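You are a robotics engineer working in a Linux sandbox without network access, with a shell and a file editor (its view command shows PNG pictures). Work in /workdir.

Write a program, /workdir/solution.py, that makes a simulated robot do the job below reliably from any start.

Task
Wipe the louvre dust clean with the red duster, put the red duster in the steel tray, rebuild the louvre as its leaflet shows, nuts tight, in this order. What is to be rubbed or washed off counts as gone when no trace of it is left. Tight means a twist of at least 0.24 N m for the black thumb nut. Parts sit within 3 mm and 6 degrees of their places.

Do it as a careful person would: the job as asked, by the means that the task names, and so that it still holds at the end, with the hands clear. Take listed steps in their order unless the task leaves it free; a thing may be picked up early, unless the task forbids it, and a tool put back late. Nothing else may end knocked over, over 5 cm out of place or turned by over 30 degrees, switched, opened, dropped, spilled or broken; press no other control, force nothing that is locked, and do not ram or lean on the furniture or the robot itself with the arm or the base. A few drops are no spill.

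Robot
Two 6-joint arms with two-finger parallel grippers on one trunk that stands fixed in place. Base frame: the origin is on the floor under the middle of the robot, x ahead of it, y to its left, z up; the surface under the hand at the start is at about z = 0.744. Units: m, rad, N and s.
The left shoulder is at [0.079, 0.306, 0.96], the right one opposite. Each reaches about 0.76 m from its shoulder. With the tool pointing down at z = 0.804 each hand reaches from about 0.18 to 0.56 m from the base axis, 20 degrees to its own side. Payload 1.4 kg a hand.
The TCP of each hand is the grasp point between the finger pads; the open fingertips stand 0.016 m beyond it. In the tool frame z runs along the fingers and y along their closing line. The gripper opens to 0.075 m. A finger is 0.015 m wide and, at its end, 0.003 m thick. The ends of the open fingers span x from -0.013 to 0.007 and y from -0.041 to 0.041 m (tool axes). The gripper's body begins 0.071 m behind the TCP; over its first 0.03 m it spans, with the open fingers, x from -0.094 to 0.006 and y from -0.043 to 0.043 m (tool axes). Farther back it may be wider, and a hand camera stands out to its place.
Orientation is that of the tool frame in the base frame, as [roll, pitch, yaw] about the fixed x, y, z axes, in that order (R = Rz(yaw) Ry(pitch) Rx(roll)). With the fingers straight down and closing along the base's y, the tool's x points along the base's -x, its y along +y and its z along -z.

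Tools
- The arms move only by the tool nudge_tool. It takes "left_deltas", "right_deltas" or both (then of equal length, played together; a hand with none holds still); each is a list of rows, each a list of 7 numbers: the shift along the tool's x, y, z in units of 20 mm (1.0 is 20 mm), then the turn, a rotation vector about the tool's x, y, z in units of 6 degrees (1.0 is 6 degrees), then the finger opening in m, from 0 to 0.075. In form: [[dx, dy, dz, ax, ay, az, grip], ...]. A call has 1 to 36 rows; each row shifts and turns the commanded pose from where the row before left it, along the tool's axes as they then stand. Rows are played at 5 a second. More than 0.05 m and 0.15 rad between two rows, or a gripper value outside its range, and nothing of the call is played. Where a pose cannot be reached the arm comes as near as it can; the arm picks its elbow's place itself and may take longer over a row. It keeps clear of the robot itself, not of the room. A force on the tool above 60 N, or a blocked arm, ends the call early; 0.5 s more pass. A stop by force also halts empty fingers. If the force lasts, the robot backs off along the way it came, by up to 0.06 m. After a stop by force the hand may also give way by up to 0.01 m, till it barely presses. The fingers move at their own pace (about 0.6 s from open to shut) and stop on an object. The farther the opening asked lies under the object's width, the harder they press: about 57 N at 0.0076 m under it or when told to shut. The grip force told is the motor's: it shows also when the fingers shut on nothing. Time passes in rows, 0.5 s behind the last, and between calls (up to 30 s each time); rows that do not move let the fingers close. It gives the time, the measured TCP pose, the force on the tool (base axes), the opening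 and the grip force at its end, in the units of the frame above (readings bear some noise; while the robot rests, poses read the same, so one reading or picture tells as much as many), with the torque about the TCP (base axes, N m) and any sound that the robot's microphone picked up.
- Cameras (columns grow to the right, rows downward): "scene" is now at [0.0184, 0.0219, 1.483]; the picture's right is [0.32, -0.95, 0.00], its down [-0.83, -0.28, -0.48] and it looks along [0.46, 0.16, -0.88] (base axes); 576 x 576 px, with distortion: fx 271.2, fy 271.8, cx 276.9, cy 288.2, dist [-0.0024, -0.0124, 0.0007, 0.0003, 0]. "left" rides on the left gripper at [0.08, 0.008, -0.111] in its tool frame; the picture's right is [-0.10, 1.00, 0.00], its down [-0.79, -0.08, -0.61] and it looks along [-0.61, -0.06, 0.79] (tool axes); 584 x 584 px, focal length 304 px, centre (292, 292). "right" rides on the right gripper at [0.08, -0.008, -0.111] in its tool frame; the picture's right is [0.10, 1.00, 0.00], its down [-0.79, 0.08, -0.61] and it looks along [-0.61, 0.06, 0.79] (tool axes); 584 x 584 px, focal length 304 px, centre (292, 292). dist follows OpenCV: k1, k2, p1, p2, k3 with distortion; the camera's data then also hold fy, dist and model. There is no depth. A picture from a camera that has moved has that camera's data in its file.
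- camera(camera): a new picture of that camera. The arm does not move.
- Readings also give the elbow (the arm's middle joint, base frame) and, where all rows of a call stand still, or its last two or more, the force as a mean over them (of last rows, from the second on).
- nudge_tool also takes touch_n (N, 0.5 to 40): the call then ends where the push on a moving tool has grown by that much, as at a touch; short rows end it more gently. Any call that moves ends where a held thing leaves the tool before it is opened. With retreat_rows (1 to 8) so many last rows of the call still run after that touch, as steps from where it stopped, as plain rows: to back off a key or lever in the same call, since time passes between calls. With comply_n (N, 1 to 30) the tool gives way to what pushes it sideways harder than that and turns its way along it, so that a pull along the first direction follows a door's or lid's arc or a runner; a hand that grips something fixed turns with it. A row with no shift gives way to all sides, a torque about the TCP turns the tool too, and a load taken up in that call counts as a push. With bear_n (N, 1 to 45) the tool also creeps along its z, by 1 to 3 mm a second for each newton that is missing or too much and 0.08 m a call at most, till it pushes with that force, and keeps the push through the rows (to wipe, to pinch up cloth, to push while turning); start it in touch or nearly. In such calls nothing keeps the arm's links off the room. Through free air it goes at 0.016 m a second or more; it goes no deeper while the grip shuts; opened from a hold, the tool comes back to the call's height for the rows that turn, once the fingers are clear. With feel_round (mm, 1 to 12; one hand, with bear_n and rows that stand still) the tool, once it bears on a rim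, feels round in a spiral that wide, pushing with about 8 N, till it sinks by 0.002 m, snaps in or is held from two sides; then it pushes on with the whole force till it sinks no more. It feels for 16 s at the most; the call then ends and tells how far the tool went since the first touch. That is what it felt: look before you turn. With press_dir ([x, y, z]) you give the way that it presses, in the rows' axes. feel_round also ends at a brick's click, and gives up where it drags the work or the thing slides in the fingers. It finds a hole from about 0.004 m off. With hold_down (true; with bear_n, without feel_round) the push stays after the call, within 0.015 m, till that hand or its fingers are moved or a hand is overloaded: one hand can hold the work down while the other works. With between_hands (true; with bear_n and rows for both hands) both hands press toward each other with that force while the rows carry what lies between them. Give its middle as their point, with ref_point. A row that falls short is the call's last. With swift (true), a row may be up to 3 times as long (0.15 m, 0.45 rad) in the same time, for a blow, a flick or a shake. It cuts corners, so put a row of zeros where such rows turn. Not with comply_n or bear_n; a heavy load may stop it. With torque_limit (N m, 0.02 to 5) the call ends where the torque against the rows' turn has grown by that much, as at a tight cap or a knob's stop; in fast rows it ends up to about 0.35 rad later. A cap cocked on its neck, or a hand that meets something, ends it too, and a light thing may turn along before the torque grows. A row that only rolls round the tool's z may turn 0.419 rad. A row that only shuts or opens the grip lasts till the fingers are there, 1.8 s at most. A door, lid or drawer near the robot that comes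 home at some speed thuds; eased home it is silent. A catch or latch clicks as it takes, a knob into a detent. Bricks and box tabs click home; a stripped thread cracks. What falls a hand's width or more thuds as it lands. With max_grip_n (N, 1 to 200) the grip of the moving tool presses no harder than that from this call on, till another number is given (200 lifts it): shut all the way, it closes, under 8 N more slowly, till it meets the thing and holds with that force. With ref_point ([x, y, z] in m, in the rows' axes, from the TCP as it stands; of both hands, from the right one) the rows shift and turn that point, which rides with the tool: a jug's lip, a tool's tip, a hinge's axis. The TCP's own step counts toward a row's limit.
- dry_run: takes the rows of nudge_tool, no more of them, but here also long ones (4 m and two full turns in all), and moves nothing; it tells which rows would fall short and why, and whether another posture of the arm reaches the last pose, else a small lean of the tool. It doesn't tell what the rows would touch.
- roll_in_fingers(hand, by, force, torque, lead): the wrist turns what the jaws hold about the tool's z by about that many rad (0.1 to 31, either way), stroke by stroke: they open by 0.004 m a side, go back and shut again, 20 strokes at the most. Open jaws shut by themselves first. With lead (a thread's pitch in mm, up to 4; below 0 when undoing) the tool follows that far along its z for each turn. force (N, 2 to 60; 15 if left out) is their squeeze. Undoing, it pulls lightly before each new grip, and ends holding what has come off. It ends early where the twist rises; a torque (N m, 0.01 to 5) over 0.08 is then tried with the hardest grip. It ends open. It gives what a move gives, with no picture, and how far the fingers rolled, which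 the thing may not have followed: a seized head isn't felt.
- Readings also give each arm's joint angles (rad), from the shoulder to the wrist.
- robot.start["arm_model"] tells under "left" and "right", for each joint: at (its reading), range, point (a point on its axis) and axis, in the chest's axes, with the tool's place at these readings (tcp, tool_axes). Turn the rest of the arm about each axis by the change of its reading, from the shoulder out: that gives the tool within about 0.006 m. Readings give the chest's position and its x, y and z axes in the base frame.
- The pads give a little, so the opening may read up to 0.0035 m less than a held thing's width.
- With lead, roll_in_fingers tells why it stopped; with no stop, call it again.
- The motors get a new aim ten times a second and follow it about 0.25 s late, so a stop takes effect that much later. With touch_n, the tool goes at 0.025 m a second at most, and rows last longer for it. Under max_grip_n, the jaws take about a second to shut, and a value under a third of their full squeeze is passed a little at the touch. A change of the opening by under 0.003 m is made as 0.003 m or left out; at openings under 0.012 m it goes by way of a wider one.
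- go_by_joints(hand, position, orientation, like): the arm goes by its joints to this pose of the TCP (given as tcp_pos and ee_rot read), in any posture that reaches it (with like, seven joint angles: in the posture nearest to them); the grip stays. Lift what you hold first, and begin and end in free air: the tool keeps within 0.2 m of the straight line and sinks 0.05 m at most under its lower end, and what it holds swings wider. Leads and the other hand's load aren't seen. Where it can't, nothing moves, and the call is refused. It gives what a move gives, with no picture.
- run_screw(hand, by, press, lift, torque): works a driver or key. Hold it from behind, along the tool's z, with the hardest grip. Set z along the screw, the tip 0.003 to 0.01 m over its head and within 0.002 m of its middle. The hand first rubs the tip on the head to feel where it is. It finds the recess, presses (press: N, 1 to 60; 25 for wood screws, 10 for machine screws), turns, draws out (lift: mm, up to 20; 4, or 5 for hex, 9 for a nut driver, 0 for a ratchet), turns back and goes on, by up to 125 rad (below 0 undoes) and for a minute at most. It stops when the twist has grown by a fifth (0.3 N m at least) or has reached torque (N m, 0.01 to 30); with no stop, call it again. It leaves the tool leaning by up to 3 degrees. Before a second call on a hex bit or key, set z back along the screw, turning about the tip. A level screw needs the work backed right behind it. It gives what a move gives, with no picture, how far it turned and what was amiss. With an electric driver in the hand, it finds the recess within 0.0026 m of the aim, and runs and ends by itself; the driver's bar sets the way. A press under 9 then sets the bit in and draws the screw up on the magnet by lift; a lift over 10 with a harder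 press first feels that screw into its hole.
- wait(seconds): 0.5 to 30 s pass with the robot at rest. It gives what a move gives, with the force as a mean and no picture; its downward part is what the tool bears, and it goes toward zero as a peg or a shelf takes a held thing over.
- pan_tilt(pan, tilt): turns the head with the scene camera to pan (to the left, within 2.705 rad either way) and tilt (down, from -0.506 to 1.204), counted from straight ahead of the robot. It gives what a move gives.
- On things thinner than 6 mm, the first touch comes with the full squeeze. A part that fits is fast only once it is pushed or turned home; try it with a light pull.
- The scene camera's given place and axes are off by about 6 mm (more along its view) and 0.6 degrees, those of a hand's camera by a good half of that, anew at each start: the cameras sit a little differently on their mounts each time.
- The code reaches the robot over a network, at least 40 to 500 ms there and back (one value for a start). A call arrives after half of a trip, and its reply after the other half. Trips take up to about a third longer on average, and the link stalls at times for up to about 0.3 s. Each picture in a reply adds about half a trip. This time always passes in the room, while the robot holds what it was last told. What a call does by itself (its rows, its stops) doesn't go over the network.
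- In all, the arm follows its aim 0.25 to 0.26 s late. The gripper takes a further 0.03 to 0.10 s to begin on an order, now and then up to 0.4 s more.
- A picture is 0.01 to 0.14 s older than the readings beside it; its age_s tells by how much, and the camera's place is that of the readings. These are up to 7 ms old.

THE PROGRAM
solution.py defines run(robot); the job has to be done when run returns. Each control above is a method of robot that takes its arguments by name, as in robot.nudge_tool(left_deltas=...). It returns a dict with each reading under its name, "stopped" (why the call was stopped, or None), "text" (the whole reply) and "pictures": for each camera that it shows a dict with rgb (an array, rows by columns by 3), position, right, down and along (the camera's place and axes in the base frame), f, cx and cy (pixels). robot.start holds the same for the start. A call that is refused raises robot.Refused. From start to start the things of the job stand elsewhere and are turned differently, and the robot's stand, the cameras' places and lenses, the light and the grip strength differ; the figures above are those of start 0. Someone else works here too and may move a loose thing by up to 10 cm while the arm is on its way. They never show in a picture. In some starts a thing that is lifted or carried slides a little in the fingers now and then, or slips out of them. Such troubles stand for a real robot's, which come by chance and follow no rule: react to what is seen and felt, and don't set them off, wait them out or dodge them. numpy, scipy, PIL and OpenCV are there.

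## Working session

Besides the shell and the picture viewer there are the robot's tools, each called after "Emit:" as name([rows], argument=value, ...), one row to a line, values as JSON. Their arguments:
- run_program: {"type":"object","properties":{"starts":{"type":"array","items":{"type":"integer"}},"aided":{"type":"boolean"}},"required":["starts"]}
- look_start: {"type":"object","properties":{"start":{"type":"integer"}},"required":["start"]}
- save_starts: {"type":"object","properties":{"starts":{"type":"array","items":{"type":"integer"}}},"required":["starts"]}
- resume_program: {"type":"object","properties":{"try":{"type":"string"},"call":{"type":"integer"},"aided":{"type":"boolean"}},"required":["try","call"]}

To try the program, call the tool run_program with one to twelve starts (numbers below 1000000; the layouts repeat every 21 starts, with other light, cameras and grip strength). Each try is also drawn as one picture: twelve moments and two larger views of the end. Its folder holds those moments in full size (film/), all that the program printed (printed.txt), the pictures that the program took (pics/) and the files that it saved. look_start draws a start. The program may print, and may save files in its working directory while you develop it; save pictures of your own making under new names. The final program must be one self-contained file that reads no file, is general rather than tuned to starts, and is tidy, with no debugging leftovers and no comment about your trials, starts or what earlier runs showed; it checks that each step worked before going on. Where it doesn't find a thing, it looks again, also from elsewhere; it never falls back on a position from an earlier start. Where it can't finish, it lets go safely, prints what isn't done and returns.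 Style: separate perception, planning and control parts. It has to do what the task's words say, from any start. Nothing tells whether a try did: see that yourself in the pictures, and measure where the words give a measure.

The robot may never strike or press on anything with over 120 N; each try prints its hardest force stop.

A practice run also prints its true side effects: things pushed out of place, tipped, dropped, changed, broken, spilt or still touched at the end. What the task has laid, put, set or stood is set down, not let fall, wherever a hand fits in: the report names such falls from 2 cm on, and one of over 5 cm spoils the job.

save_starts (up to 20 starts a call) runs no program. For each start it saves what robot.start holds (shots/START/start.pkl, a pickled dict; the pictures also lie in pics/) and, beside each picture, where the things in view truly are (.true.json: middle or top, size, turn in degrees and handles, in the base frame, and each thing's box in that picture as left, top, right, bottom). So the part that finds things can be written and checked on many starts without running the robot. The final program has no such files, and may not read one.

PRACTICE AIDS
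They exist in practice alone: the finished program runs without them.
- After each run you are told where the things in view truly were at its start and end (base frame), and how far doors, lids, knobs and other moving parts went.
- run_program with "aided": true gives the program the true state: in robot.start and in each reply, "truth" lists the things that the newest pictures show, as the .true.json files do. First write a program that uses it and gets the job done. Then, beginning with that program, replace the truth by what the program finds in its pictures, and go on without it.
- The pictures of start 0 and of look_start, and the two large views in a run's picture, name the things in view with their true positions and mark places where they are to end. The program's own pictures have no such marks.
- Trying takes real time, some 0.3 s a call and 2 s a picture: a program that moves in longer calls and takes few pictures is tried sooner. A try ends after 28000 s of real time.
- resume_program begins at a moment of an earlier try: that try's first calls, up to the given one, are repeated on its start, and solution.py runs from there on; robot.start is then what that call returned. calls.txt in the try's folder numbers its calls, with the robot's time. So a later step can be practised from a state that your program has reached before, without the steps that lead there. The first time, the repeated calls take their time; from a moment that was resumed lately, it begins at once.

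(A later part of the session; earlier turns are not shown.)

Emit:
run_program(starts=[160,166,169,170,183,184,190,195], aided=true)

```text
start 160: the program ran to its end; ended at 882 s after 536 calls; force stops 0; side effects: none; picture: runs/062_start160/film.png
truly, at the start (base frame, m): red duster middle [0.49, -0.432, 0.762], its own corners [[0.479, -0.394, 0.741], [0.42, -0.403, 0.746], [0.492, -0.489, 0.746], [0.521, -0.402, 0.748]], 22% lying open; louvre dust middle [0.479, -0.126, 0.777], turned -99.0 degrees; steel tray top [0.308, -0.564, 0.745], turned -80.0 degrees; washed vane middle [0.343, 0.228, 0.761], turned -96.0 degrees; washed vane middle [0.34, 0.202, 0.761], turned -96.0 degrees; washed vane middle [0.337, 0.176, 0.761], turned -96.0 degrees; washed vane middle [0.334, 0.151, 0.761], turned -96.0 degrees; washed vane middle [0.331, 0.125, 0.761], turned -96.0 degrees; washed vane middle [0.26, -0.325, 0.761], turned -101.0 degrees; washed vane middle [0.255, -0.35, 0.761], turned -101.0 degrees; washed vane middle [0.251, -0.376, 0.761], turned -101.0 degrees; washed vane middle [0.246, -0.401, 0.761], turned -101.0 degrees; tie bar middle [0.561, -0.162, 0.749], turned -99.0 degrees; trim strip middle [0.456, 0.33, 0.756], turned -5.0 degrees; trim strip middle [0.451, 0.27, 0.756], turned -5.0 degrees; black thumb nut middle [0.537, 0.423, 0.747], turned -156.0 degrees
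truly, at the end (base frame, m): red duster middle [0.309, -0.566, 0.766], its own corners [[0.271, -0.505, 0.745], [0.255, -0.507, 0.745], [0.308, -0.615, 0.75], [0.321, -0.565, 0.747]], 19% lying open; steel tray top [0.306, -0.565, 0.745], turned -80.0 degrees; washed vane middle [0.366, 0.004, 0.763], turned -99.0 degrees; washed vane middle [0.361, -0.023, 0.764], turned -99.0 degrees; washed vane middle [0.357, -0.051, 0.763], turned -99.0 degrees; washed vane middle [0.352, -0.078, 0.763], turned -99.0 degrees; washed vane middle [0.348, -0.106, 0.763], turned -99.0 degrees; washed vane middle [0.345, -0.134, 0.764], turned -99.0 degrees; washed vane middle [0.34, -0.161, 0.764], turned -99.0 degrees; washed vane middle [0.336, -0.189, 0.764], turned -99.0 degrees; washed vane middle [0.331, -0.217, 0.764], turned -99.0 degrees; tie bar middle [0.347, -0.107, 0.778], turned -99.0 degrees; trim strip middle [0.456, 0.33, 0.756], turned -5.0 degrees; trim strip middle [0.451, 0.27, 0.756], turned -5.0 degrees; black thumb nut middle [0.537, 0.423, 0.747], turned -156.0 degrees; black thumb nut middle [0.554, 0.126, 0.747], turned 164.0 degrees

start 166: the program ran to its end; ended at 904 s after 553 calls; force stops 0; side effects: none; picture: runs/062_start166/film.png
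truly, at the start (base frame, m): red duster middle [0.576, 0.027, 0.745], its own corners [[0.504, 0.051, 0.736], [0.484, -0.009, 0.733], [0.534, -0.027, 0.732], [0.598, 0.059, 0.732]], 35% lying open; louvre dust middle [0.476, 0.282, 0.767], turned -87.0 degrees; steel tray top [0.402, -0.204, 0.735], turned -95.0 degrees; washed vane middle [0.302, 0.601, 0.752], turned -87.0 degrees; washed vane middle [0.304, 0.575, 0.752], turned -87.0 degrees; washed vane middle [0.305, 0.549, 0.752], turned -87.0 degrees; washed vane middle [0.306, 0.523, 0.752], turned -87.0 degrees; washed vane middle [0.307, 0.497, 0.752], turned -87.0 degrees; washed vane middle [0.309, 0.042, 0.752], turned -94.0 degrees; washed vane middle [0.307, 0.016, 0.752], turned -94.0 degrees; washed vane middle [0.305, -0.01, 0.752], turned -94.0 degrees; washed vane middle [0.303, -0.035, 0.752], turned -94.0 degrees; tie bar middle [0.555, 0.228, 0.739], turned -92.0 degrees; trim strip middle [0.433, 0.754, 0.746], turned 15.0 degrees; trim strip middle [0.449, 0.696, 0.746], turned 15.0 degrees; black thumb nut middle [0.495, 0.559, 0.737], turned -74.0 degrees
truly, at the end (base frame, m): red duster middle [0.402, -0.202, 0.751], its own corners [[0.371, -0.135, 0.756], [0.355, -0.171, 0.736], [0.373, -0.173, 0.736], [0.484, -0.2, 0.741]], 24% lying open; steel tray top [0.402, -0.204, 0.735], turned -95.0 degrees; washed vane middle [0.338, 0.387, 0.754], turned -87.0 degrees; washed vane middle [0.339, 0.359, 0.754], turned -87.0 degrees; washed vane middle [0.341, 0.332, 0.754], turned -87.0 degrees; washed vane middle [0.342, 0.304, 0.754], turned -87.0 degrees; washed vane middle [0.343, 0.276, 0.754], turned -87.0 degrees; washed vane middle [0.345, 0.248, 0.754], turned -87.0 degrees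; washed vane middle [0.346, 0.22, 0.754], turned -87.0 degrees; washed vane middle [0.347, 0.192, 0.754], turned -87.0 degrees; washed vane middle [0.348, 0.164, 0.754], turned -87.0 degrees; tie bar middle [0.342, 0.277, 0.768], turned -87.0 degrees; trim strip middle [0.433, 0.754, 0.746], turned 15.0 degrees; trim strip middle [0.449, 0.696, 0.746], turned 15.0 degrees; black thumb nut middle [0.495, 0.559, 0.737], turned -74.0 degrees; black thumb nut middle [0.574, 0.545, 0.737], turned -79.0 degrees

start 169: the program ran to its end; ended at 944 s after 526 calls; force stops 0; side effects: none; picture: runs/062_start169/film.png
truly, at the start (base frame, m): red duster middle [0.685, 0.097, 0.742], its own corners [[0.643, 0.042, 0.739], [0.676, 0.103, 0.766], [0.673, 0.021, 0.742], [0.683, 0.042, 0.735]], 32% lying open; louvre dust middle [0.542, 0.354, 0.768], turned -79.0 degrees; steel tray top [0.553, -0.125, 0.735], turned -79.0 degrees; washed vane middle [0.331, 0.639, 0.752], turned -81.0 degrees; washed vane middle [0.335, 0.613, 0.752], turned -81.0 degrees; washed vane middle [0.339, 0.588, 0.752], turned -81.0 degrees; washed vane middle [0.343, 0.562, 0.752], turned -81.0 degrees; washed vane middle [0.348, 0.536, 0.752], turned -81.0 degrees; washed vane middle [0.422, 0.084, 0.752], turned -78.0 degrees; washed vane middle [0.427, 0.059, 0.752], turned -78.0 degrees; washed vane middle [0.433, 0.034, 0.752], turned -78.0 degrees; washed vane middle [0.438, 0.008, 0.752], turned -78.0 degrees; tie bar middle [0.609, 0.365, 0.739], turned -82.0 degrees; trim strip middle [0.436, 0.828, 0.746], turned 28.0 degrees; trim strip middle [0.464, 0.775, 0.746], turned 28.0 degrees; black thumb nut middle [0.4, 0.3, 0.738], turned -63.0 degrees
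truly, at the end (base frame, m): red duster middle [0.554, -0.121, 0.748], its own corners [[0.513, -0.168, 0.739], [0.56, -0.123, 0.752], [0.534, -0.19, 0.736], [0.539, -0.092, 0.736]], 26% lying open; steel tray top [0.553, -0.125, 0.735], turned -79.0 degrees; washed vane middle [0.39, 0.438, 0.754], turned -79.0 degrees; washed vane middle [0.395, 0.411, 0.754], turned -79.0 degrees; washed vane middle [0.402, 0.383, 0.754], turned -79.0 degrees; washed vane middle [0.407, 0.356, 0.754], turned -79.0 degrees; washed vane middle [0.413, 0.329, 0.754], turned -79.0 degrees; washed vane middle [0.418, 0.301, 0.754], turned -79.0 degrees; washed vane middle [0.424, 0.273, 0.754], turned -79.0 degrees; washed vane middle [0.429, 0.246, 0.754], turned -79.0 degrees; washed vane middle [0.435, 0.219, 0.754], turned -79.0 degrees; tie bar middle [0.411, 0.329, 0.768], turned 101.0 degrees; trim strip middle [0.436, 0.828, 0.746], turned 28.0 degrees; trim strip middle [0.464, 0.775, 0.746], turned 28.0 degrees; black thumb nut middle [0.409, -0.075, 0.738], turned -109.0 degrees; black thumb nut middle [0.483, 0.583, 0.738], turned -165.0 degrees

start 170: the program ran to its end; ended at 849 s after 509 calls; force stops 0; side effects: none; picture: runs/062_start170/film.png
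truly, at the start (base frame, m): red duster middle [0.462, -0.153, 0.757], its own corners [[0.42, -0.145, 0.744], [0.385, -0.18, 0.746], [0.424, -0.19, 0.744], [0.46, -0.218, 0.746]], 24% lying open; louvre dust middle [0.52, 0.177, 0.78], turned -101.0 degrees; steel tray top [0.315, -0.273, 0.747], turned -117.0 degrees; washed vane middle [0.473, 0.514, 0.764], turned -103.0 degrees; washed vane middle [0.467, 0.489, 0.764], turned -103.0 degrees; washed vane middle [0.461, 0.463, 0.764], turned -103.0 degrees; washed vane middle [0.455, 0.438, 0.764], turned -103.0 degrees; washed vane middle [0.449, 0.413, 0.764], turned -103.0 degrees; washed vane middle [0.309, -0.025, 0.764], turned -97.0 degrees; washed vane middle [0.305, -0.051, 0.764], turned -97.0 degrees; washed vane middle [0.302, -0.077, 0.764], turned -97.0 degrees; washed vane middle [0.299, -0.102, 0.764], turned -97.0 degrees; tie bar middle [0.605, 0.143, 0.751], turned -75.0 degrees; trim strip middle [0.52, 0.625, 0.758], turned -11.0 degrees; trim strip middle [0.509, 0.566, 0.758], turned -11.0 degrees; black thumb nut middle [0.594, 0.676, 0.75], turned 3.0 degrees
truly, at the end (base frame, m): red duster middle [0.326, -0.267, 0.761], its own corners [[0.311, -0.239, 0.748], [0.251, -0.272, 0.749], [0.291, -0.295, 0.75], [0.321, -0.302, 0.755]], 19% lying open; steel tray top [0.315, -0.273, 0.747], turned -117.0 degrees; washed vane middle [0.405, 0.284, 0.766], turned -101.0 degrees; washed vane middle [0.41, 0.312, 0.766], turned -101.0 degrees; washed vane middle [0.399, 0.257, 0.766], turned -101.0 degrees; washed vane middle [0.394, 0.229, 0.766], turned -101.0 degrees; washed vane middle [0.389, 0.201, 0.766], turned -101.0 degrees; washed vane middle [0.383, 0.174, 0.766], turned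 -101.0 degrees; washed vane middle [0.379, 0.146, 0.766], turned -101.0 degrees; washed vane middle [0.374, 0.119, 0.766], turned -101.0 degrees; washed vane middle [0.368, 0.092, 0.766], turned -101.0 degrees; tie bar middle [0.39, 0.202, 0.78], turned -101.0 degrees; trim strip middle [0.52, 0.625, 0.758], turned -11.0 degrees; trim strip middle [0.509, 0.566, 0.758], turned -11.0 degrees; black thumb nut middle [0.594, 0.676, 0.75], turned 3.0 degrees; black thumb nut middle [0.423, 0.73, 0.75], turned 169.0 degrees

start 183: the program ran to its end; ended at 847 s after 522 calls; force stops 0; side effects: none; picture: runs/062_start183/film.png
truly, at the start (base frame, m): red duster middle [0.576, -0.249, 0.751], its own corners [[0.498, -0.22, 0.75], [0.544, -0.289, 0.739], [0.586, -0.342, 0.749], [0.663, -0.223, 0.743]], 43% lying open; louvre dust middle [0.493, 0.041, 0.775], turned -81.0 degrees; steel tray top [0.495, -0.445, 0.742], turned -98.0 degrees; washed vane middle [0.289, 0.339, 0.759], turned -83.0 degrees; washed vane middle [0.292, 0.313, 0.759], turned -83.0 degrees; washed vane middle [0.295, 0.287, 0.759], turned -83.0 degrees; washed vane middle [0.299, 0.261, 0.759], turned -83.0 degrees; washed vane middle [0.302, 0.235, 0.759], turned -83.0 degrees; washed vane middle [0.372, -0.216, 0.759], turned -87.0 degrees; washed vane middle [0.373, -0.242, 0.759], turned -87.0 degrees; washed vane middle [0.375, -0.267, 0.759], turned -87.0 degrees; washed vane middle [0.376, -0.293, 0.759], turned -87.0 degrees; tie bar middle [0.602, 0.007, 0.746], turned -87.0 degrees; trim strip middle [0.339, 0.461, 0.753], turned 9.0 degrees; trim strip middle [0.349, 0.402, 0.753], turned 9.0 degrees; black thumb nut middle [0.446, 0.553,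 0.745], turned 157.0 degrees
truly, at the end (base frame, m): red duster middle [0.485, -0.452, 0.757], its own corners [[0.445, -0.371, 0.744], [0.425, -0.445, 0.747], [0.451, -0.467, 0.744], [0.573, -0.456, 0.746]], 31% lying open; steel tray top [0.495, -0.445, 0.742], turned -98.0 degrees; washed vane middle [0.343, 0.13, 0.761], turned -81.0 degrees; washed vane middle [0.349, 0.101, 0.761], turned -81.0 degrees; washed vane middle [0.354, 0.074, 0.761], turned -81.0 degrees; washed vane middle [0.358, 0.046, 0.761], turned -80.0 degrees; washed vane middle [0.362, 0.018, 0.761], turned -81.0 degrees; washed vane middle [0.366, -0.009, 0.761], turned -80.0 degrees; washed vane middle [0.371, -0.036, 0.761], turned -80.0 degrees; washed vane middle [0.376, -0.064, 0.761], turned -81.0 degrees; washed vane middle [0.379, -0.092, 0.761], turned -80.0 degrees; tie bar middle [0.362, 0.019, 0.775], turned -80.0 degrees; trim strip middle [0.339, 0.461, 0.753], turned 9.0 degrees; trim strip middle [0.349, 0.402, 0.753], turned 9.0 degrees; black thumb nut middle [0.446, 0.553, 0.745], turned 157.0 degrees; black thumb nut middle [0.242, 0.511, 0.745], turned 172.0 degrees

start 184: the program ran to its end; ended at 986 s after 565 calls; force stops 0; side effects: none; picture: runs/062_start184/film.png
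truly, at the start (base frame, m): red duster middle [0.573, -0.163, 0.747], its own corners [[0.571, -0.092, 0.749], [0.545, -0.074, 0.739], [0.567, -0.151, 0.734], [0.64, -0.246, 0.734]], 33% lying open; louvre dust middle [0.51, 0.211, 0.77], turned -93.0 degrees; steel tray top [0.421, -0.268, 0.737], turned -85.0 degrees; washed vane middle [0.402, 0.545, 0.754], turned -89.0 degrees; washed vane middle [0.403, 0.519, 0.754], turned -89.0 degrees; washed vane middle [0.403, 0.493, 0.754], turned -89.0 degrees; washed vane middle [0.404, 0.467, 0.754], turned -89.0 degrees; washed vane middle [0.405, 0.441, 0.754], turned -89.0 degrees; washed vane middle [0.339, -0.008, 0.754], turned -92.0 degrees; washed vane middle [0.337, -0.034, 0.754], turned -92.0 degrees; washed vane middle [0.336, -0.06, 0.754], turned -92.0 degrees; washed vane middle [0.335, -0.086, 0.754], turned -92.0 degrees; tie bar middle [0.629, 0.16, 0.741], turned 86.0 degrees; trim strip middle [0.446, 0.694, 0.748], turned 5.0 degrees; trim strip middle [0.451, 0.634, 0.748], turned 5.0 degrees; black thumb nut middle [0.632, 0.388, 0.74], turned 86.0 degrees
truly, at the end (base frame, m): red duster middle [0.413, -0.28, 0.75], its own corners [[0.394, -0.221, 0.741], [0.417, -0.246, 0.738], [0.527, -0.291, 0.754], [0.378, -0.339, 0.762]], 31% lying open; steel tray top [0.421, -0.268, 0.737], turned -85.0 degrees; washed vane middle [0.383, 0.331, 0.756], turned -93.0 degrees; washed vane middle [0.384, 0.303, 0.756], turned -93.0 degrees; washed vane middle [0.381, 0.276, 0.756], turned -93.0 degrees; washed vane middle [0.38, 0.247, 0.756], turned -93.0 degrees; washed vane middle [0.377, 0.219, 0.756], turned -94.0 degrees; washed vane middle [0.376, 0.192, 0.756], turned -93.0 degrees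; washed vane middle [0.374, 0.164, 0.756], turned -93.0 degrees; washed vane middle [0.372, 0.136, 0.756], turned -93.0 degrees; washed vane middle [0.37, 0.107, 0.756], turned -93.0 degrees; tie bar middle [0.378, 0.219, 0.77], turned 87.0 degrees; trim strip middle [0.446, 0.694, 0.748], turned 5.0 degrees; trim strip middle [0.451, 0.634, 0.748], turned 5.0 degrees; black thumb nut middle [0.632, 0.388, 0.74], turned 86.0 degrees; black thumb nut middle [0.551, 0.428, 0.74], turned 86.0 degrees

start 190: the program ran to its end; ended at 793 s after 539 calls; force stops 0; side effects: none; picture: runs/062_start190/film.png
truly, at the start (base frame, m): red duster middle [0.685, 0.097, 0.742], its own corners [[0.643, 0.042, 0.739], [0.676, 0.103, 0.766], [0.673, 0.021, 0.742], [0.683, 0.042, 0.735]], 32% lying open; louvre dust middle [0.542, 0.354, 0.768], turned -79.0 degrees; steel tray top [0.553, -0.125, 0.735], turned -79.0 degrees; washed vane middle [0.331, 0.639, 0.752], turned -81.0 degrees; washed vane middle [0.335, 0.613, 0.752], turned -81.0 degrees; washed vane middle [0.339, 0.588, 0.752], turned -81.0 degrees; washed vane middle [0.343, 0.562, 0.752], turned -81.0 degrees; washed vane middle [0.348, 0.536, 0.752], turned -81.0 degrees; washed vane middle [0.422, 0.084, 0.752], turned -78.0 degrees; washed vane middle [0.427, 0.059, 0.752], turned -78.0 degrees; washed vane middle [0.433, 0.034, 0.752], turned -78.0 degrees; washed vane middle [0.438, 0.008, 0.752], turned -78.0 degrees; tie bar middle [0.609, 0.365, 0.739], turned -82.0 degrees; trim strip middle [0.436, 0.828, 0.746], turned 28.0 degrees; trim strip middle [0.464, 0.775, 0.746], turned 28.0 degrees; black thumb nut middle [0.4, 0.3, 0.738], turned -63.0 degrees
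truly, at the end (base frame, m): red duster middle [0.557, -0.118, 0.746], its own corners [[0.512, -0.157, 0.744], [0.556, -0.112, 0.76], [0.523, -0.179, 0.75], [0.547, -0.167, 0.738]], 28% lying open; steel tray top [0.553, -0.125, 0.735], turned -79.0 degrees; washed vane middle [0.389, 0.438, 0.754], turned -79.0 degrees; washed vane middle [0.397, 0.411, 0.754], turned -79.0 degrees; washed vane middle [0.402, 0.383, 0.754], turned -79.0 degrees; washed vane middle [0.407, 0.356, 0.754], turned -79.0 degrees; washed vane middle [0.413, 0.328, 0.754], turned -79.0 degrees; washed vane middle [0.418, 0.301, 0.754], turned -79.0 degrees; washed vane middle [0.424, 0.274, 0.754], turned -79.0 degrees; washed vane middle [0.429, 0.246, 0.754], turned -79.0 degrees; washed vane middle [0.435, 0.219, 0.754], turned -79.0 degrees; tie bar middle [0.411, 0.329, 0.768], turned 101.0 degrees; trim strip middle [0.436, 0.828, 0.746], turned 28.0 degrees; trim strip middle [0.464, 0.775, 0.746], turned 28.0 degrees; black thumb nut middle [0.479, 0.581, 0.738], turned -23.0 degrees; black thumb nut middle [0.251, 0.72, 0.738], turned -136.0 degrees

start 195: the program ran to its end; ended at 901 s after 540 calls; force stops 0; side effects: none; picture: runs/062_start195/film.png
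truly, at the start (base frame, m): red duster middle [0.532, -0.454, 0.756], its own corners [[0.594, -0.426, 0.737], [0.457, -0.475, 0.737], [0.511, -0.527, 0.738], [0.527, -0.385, 0.74]], 28% lying open; louvre dust middle [0.54, -0.12, 0.773], turned -97.0 degrees; steel tray top [0.346, -0.575, 0.74], turned -109.0 degrees; washed vane middle [0.419, 0.227, 0.757], turned -93.0 degrees; washed vane middle [0.418, 0.201, 0.757], turned -93.0 degrees; washed vane middle [0.417, 0.175, 0.757], turned -93.0 degrees; washed vane middle [0.415, 0.149, 0.757], turned -93.0 degrees; washed vane middle [0.414, 0.123, 0.757], turned -93.0 degrees; washed vane middle [0.337, -0.334, 0.757], turned -94.0 degrees; washed vane middle [0.336, -0.36, 0.757], turned -94.0 degrees; washed vane middle [0.334, -0.386, 0.757], turned -94.0 degrees; washed vane middle [0.332, -0.412, 0.757], turned -94.0 degrees; tie bar middle [0.598, -0.135, 0.744], turned -103.0 degrees; trim strip middle [0.6, 0.343, 0.751], turned -6.0 degrees; trim strip middle [0.593, 0.283, 0.751], turned -6.0 degrees; black thumb nut middle [0.388, -0.04, 0.743], turned 30.0 degrees
truly, at the end (base frame, m): red duster middle [0.349, -0.578, 0.755], its own corners [[0.409, -0.598, 0.751], [0.311, -0.521, 0.741], [0.3, -0.564, 0.741], [0.387, -0.54, 0.747]], 20% lying open; steel tray top [0.346, -0.575, 0.74], turned -109.0 degrees; washed vane middle [0.423, 0.007, 0.759], turned -97.0 degrees; washed vane middle [0.419, -0.021, 0.759], turned -97.0 degrees; washed vane middle [0.416, -0.049, 0.759], turned -97.0 degrees; washed vane middle [0.411, -0.076, 0.759], turned -97.0 degrees; washed vane middle [0.409, -0.104, 0.759], turned -97.0 degrees; washed vane middle [0.404, -0.132, 0.759], turned -97.0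 degrees; washed vane middle [0.402, -0.159, 0.759], turned -97.0 degrees; washed vane middle [0.398, -0.187, 0.759], turned -97.0 degrees; washed vane middle [0.394, -0.215, 0.759], turned -97.0 degrees; tie bar middle [0.408, -0.105, 0.773], turned -97.0 degrees; trim strip middle [0.6, 0.343, 0.751], turned -6.0 degrees; trim strip middle [0.593, 0.283, 0.751], turned -6.0 degrees; black thumb nut middle [0.476, -0.493, 0.743], turned -30.0 degrees; black thumb nut middle [0.668, -0.102, 0.743], turned 77.0 degrees
```

```bash
cd /workdir; for d in runs/062_*; do echo $d; grep -E "TRIAL|STOPPED|TROUBLE|laid" $d/log.txt | sed -E 's/ +/ /g; s/\[ /[/g; s/,//g; s/^\[[0-9]+\] //; s/TRIAL //; s/True says//' | cut -c1-220; done
```

```text
runs/062_start160
TROUBLE the duster does not lie inside the tray
TROUBLE the duster does not lie inside the tray
right (0 1 -3.5)  True [([1.1 0.6 4.0] 1)] [4 4 5] [4 4 5] [5 -2 3] [-3 -1 3] [-2 -2 -2] [-1 -1 -1] [-2 0 0]
right (0 -1.5 2.5)  True [([0.1 0.4 4.0] 1)] [4 5 8] [4 5 8] [3 -1 7] [-1 1 5] [0 0 2] [1 0 4] [-1 1 4]
right (0 -1 -3.5)  True [([-0.7 -0.7 8.0] 0)] [4 4 6] [3 4 6] [4 0 3] [-2 -2 4] [-1 -3 4] [-1 -2 4] [-3 1 4]
right (0 1.5 2.5)  True [([1.1 0.6 1.0] 0)] [3 4 7] [4 3 8] [4 -3 6] [0 -2 4] [1 -2 2] [1 -2 2] [0 0 3]
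right (2 0 0)  True [([1.1 0.6 4.0] 2)] [5 5 6] [4 4 6] [5 -2 4] [1 0 2] [2 -1 0] [3 0 1] [1 1 1]
right (-2 0 0)  True [([0.1 0.4 4.0] 1)] [3 3 5] [5 4 5] [4 -2 4] [-2 -1 4] [-1 -2 -1] [-1 -1 1] [-2 -1 1]
laid True [3 2 6] [4 3 6] [4 -1 5] [-1 0 3] [0 -1 0] [0 -1 1] [-1 0 2]
runs/062_start166
left (0 1 -3.5)  True [([-0.6 1.3 7.0] 0)] [6 5 5] [5 4 5] [5 1 5] [-2 0 5] [0 0 3] [-1 1 3] [-2 0 4]
left (0 -1.5 2.5)  True [([0.4 1.2 2.0] 1)] [5 5 10] [5 5 10] [4 -3 8] [-1 -2 6] [0 -2 4] [0 -1 4] [-2 -1 5]
left (0 -1 -3.5)  True [([0.4 1.2 4.0] 1)] [5 2 3] [4 2 3] [4 -1 2] [-1 -1 2] [0 -3 -1] [0 -1 -1] [-2 -2 -1]
left (0 1.5 2.5)  True [([-0.6 1.3 5.0] 1)] [4 4 10] [4 4 10] [5 0 10] [-2 0 11] [1 -1 8] [0 1 7] [-1 0 7]
left (2 0 0)  True [([-0.6 1.3 2.0] 1)] [4 3 7] [4 4 7] [4 -1 7] [1 -1 6] [1 -2 2] [1 0 2] [0 0 2]
left (-2 0 0)  True [([1.4 0.2 5.0] 1)] [5 4 8] [5 3 8] [4 0 7] [-3 -1 8] [0 -1 5] [-1 1 5] [-2 1 5]
laid True [4 6 7] [4 6 7] [4 -1 5] [-1 -1 5] [0 -2 2] [0 -1 1] [-2 -1 2]
runs/062_start169
left (0 1 -3.5)  True [([0.1 0.9 1.0] 0)] [4 0 3] [5 3 2] [4 1 0] [5 1 0] [-3 1 1] [1 -1 -5] [-1 1 -5] [-2 1 -5]
left (0 -1.5 2.5)  False [([1.1 0.7 1.0] 0)] [5 0 2] [5 0 1] [4 -1 -2] [-1 -1 -2] [0 -3 -2] [1 -1 -1] [-1 -1 -1]
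left (0 -1 -3.5)  True [([2.3 1.5 4.0] 1)] [5 4 4] [5 3 3] [4 -1 0] [-1 -1 -3] [0 -1 -3] [1 0 -2] [0 0 -2]
left (0 1.5 2.5)  True [([1.1 0.7 1.0] 1)] [5 4 6] [5 4 6] [5 1 5] [-1 0 4] [0 0 1] [0 1 1] [-1 1 2]
left (2 0 0)  True [([0.1 0.9 2.0] 1)] [4 4 6] [4 4 6] [4 0 4] [1 -1 4] [2 -2 1] [1 -1 1] [0 -1 1]
left (-2 0 0)  True [([2.7 -1.7 5.0] 1)] [5 4 4] [5 4 4] [4 0 4] [-4 -1 4] [-1 -2 -1] [2 1 0] [1 1 0]
laid True [4 2 6] [5 2 7] [5 -1 5] [-1 -1 4] [1 -2 1] [-1 -1 1] [-1 0 2]
runs/062_start170
left (0 1 -3.5)  True [([-1.0 1.9 0.0] 0)] [4 3 4] [4 5 5] [3 1 4] [4 1 4] [-5 1 5] [-2 -1 -1] [-3 1 -1] [-4 0 -1]
left (0 -1.5 2.5)  True [([1.3 0.3 4.0] 1)] [3 5 9] [4 4 9] [4 -2 8] [-2 -3 8] [0 -3 4] [2 0 5] [0 -1 5]
right (0 -1 -3.5)  True [([-0.5 -1.1 1.0] 0)] [3 4 5] [4 4 5] [6 -1 5] [-2 1 2] [-2 0 1] [-3 1 -2] [-3 0 -1] [-3 2 -1]
right (0 1.5 2.5)  True [([0.9 2.3 5.0] 1)] [4 6 11] [4 6 12] [5 -5 11] [-2 -1 7] [-2 -2 5] [2 -1 7] [1 0 8]
right (2 0 0)  True [([-0.5 -1.1 3.0] 1)] [5 5 8] [4 4 10] [5 -3 8] [1 0 3] [1 0 3] [1 0 3] [1 0 3] [0 1 4]
right (-2 0 0)  True [([1.9 2.4 5.0] 1)] [6 4 8] [5 4 9] [6 -3 9] [-3 0 5] [-3 -2 2] [1 -1 5] [-1 1 5]
laid True [3 4 8] [5 4 8] [6 -3 7] [0 0 3] [-1 -1 2] [3 0 4] [2 2 4]
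runs/062_start183
left (0 1 -3.5)  True [([0.8 1.5 4.0] 1)] [3 3 5] [3 3 4] [5 1 4] [-1 2 2] [-1 1 1] [0 1 1] [-2 1 -1] [-1 1 0] [-2 2 0]
left (0 -1.5 2.5)  True [([1.8 1.3 4.0] 1)] [2 5 9] [3 5 9] [3 -3 8] [-1 -1 5] [-1 -1 4] [0 -1 5] [-1 0 5]
left (0 -1 -3.5)  True [([1.8 1.3 4.0] 2)] [3 4 5] [6 5 5] [5 -2 1] [-1 1 -3] [0 -1 -3] [0 -1 -2] [-1 0 -1]
left (0 1.5 2.5)  True [([1.7 0.3 4.0] 2)] [4 5 9] [4 5 9] [5 -1 8] [-1 1 6] [0 0 5] [0 0 3] [1 1 4] [0 2 4]
left (2 0 0)  True [([1.8 1.3 4.0] 1)] [5 5 6] [5 4 6] [6 -1 5] [1 1 4] [1 -1 1] [2 0 1] [2 1 2]
left (-2 0 0)  True [([1.7 0.3 4.0] 1)] [4 4 5] [3 3 5] [4 -1 3] [-2 0 -1] [-2 -1 -1] [0 -1 1] [0 -1 1]
laid True [4 5 7] [4 4 8] [4 -1 6] [-2 1 4] [-1 0 2] [0 0 4] [0 1 3]
runs/062_start184
left (0 1 -3.5)  False [([1.0 5.6 7.0] 0)] [5 6 5] [4 5 4] [4 -3 2] [-5 -7 2] [-3 -8 2] [-5 1 3] [-6 0 3]
left (0 -1.5 2.5)  True [([3.3 1.8 4.0] 1)] [5 2 5] [4 4 6] [5 1 5] [-3 -3 4] [-1 -4 0] [1 -1 0] [-1 -1 0]
right (0 -1 -3.5)  True [([2.2 2.7 4.0] 1)] [3 5 5] [4 4 6] [6 0 5] [-1 2 1] [0 1 1] [-1 1 0] [1 2 1] [0 3 2]
right (0 1.5 2.5)  True [([1.3 0.7 4.0] 1)] [3 6 11] [4 6 12] [6 -4 12] [-2 0 6] [-1 -2 5] [1 0 7] [-1 0 7]
right (2 0 0)  True [([2.3 0.7 4.0] 1)] [4 5 8] [4 5 8] [5 -2 5] [2 1 3] [1 1 3] [1 1 2] [2 1 2] [2 1 3] [1 2 4]
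right (-2 0 0)  True [([2.2 2.7 4.0] 1)] [4 5 9] [4 5 9] [8 -2 9] [-3 0 7] [-2 -1 3] [-1 0 4] [-1 1 4]
laid True [4 5 8] [3 4 8] [5 -2 6] [-1 1 2] [-1 0 1] [2 0 3] [0 2 3]
runs/062_start190
left (0 1 -3.5)  False [([0.1 6.4 8.0] 0)] [4 1 4] [5 3 4] [5 -4 3] [-7 -7 2] [-6 -8 2] [-4 -1 3] [-5 -1 3]
left (0 -1.5 2.5)  True [([2.7 -1.2 4.0] 1)] [4 3 5] [5 4 6] [5 -2 3] [-1 -2 2] [0 -4 0] [3 -1 0] [1 -1 1]
left (0 -1 -3.5)  True [([3.3 1.7 4.0] 1)] [3 2 2] [4 5 2] [4 0 0] [-2 0 0] [-1 -2 -3] [0 -1 -3] [-1 0 -3]
left (0 1.5 2.5)  True [([0.1 1.3 1.0] 0)] [5 6 8] [5 5 8] [5 1 7] [-2 0 8] [0 -1 3] [-1 1 3] [-2 1 3]
left (2 0 0)  True [([0.1 1.3 1.0] 0)] [5 4 7] [4 4 7] [5 0 5] [0 -1 5] [1 -2 1] [0 -1 1] [0 0 1]
left (-2 0 0)  True [([2.7 -1.2 5.0] 1)] [5 3 5] [5 3 6] [5 0 5] [-4 -1 5] [-1 -2 1] [1 1 1] [-1 1 1]
laid True [4 4 6] [5 4 6] [4 0 3] [-2 0 3] [-1 -2 0] [0 0 1] [0 1 1]
runs/062_start195
right (0 1 -3.5)  True [([0.7 -0.0 4.0] 1)] [5 4 5] [4 4 5] [4 -1 3] [-2 0 2] [-2 -1 -1] [-1 -1 -1] [-3 1 0]
right (0 -1.5 2.5)  True [([-0.3 -0.2 2.0] 1)] [2 4 10] [3 4 11] [4 0 10] [-2 1 8] [-1 1 5] [-1 1 5] [-2 2 6]
right (0 -1 -3.5)  True [([-0.3 -0.2 4.0] 1)] [4 4 5] [4 4 5] [4 0 4] [-2 2 2] [-2 1 1] [-1 1 1] [-1 0 -1] [-1 0 0] [-2 1 0]
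right (0 1.5 2.5)  True [([-0.3 -0.2 1.0] 0)] [4 4 11] [4 4 11] [4 -2 10] [-3 -2 8] [-1 -2 6] [-2 -1 6] [-2 -1 6]
right (2 0 0)  True [([-0.3 -0.2 2.0] 1)] [5 6 8] [5 6 8] [4 -1 6] [0 0 6] [1 -1 2] [1 0 2] [0 1 3]
right (-2 0 0)  True [([0.7 -0.0 4.0] 1)] [2 3 8] [3 3 8] [4 0 7] [-3 -1 6] [-3 -1 2] [-2 0 3] [-3 1 3]
laid True [4 4 8] [4 3 9] [3 -1 7] [-2 0 6] [-1 0 3] [-1 0 3] [-2 1 3]
```

```bash
cd /workdir && python - <<'E'
import sys;sys.path.insert(0,'dev')
from ed import sub
sub('85',('''                        (4.5, 5, 0, 12, 3, 0, 0, 4)])
''','''                        (4.5, 5, -2, 12, 3, 0, 0, 3),
                        (4.5, 5, -2, 12, 3, 0, 0, 3)])
'''),("return self.go_through(self.SLIDING) < landed - 1.2","return self.go_through(self.SLIDING) < max(landed - 1.2, 1)"))
E
python dev/build.py && cp solution.py keep/solution_063.py && python -c "import ast;ast.parse(open('solution.py').read())" && grep -nE "open\(|LOG|RESUME|truth" solution.py; wc -l solution.py
```

```text
2897 solution.py
```

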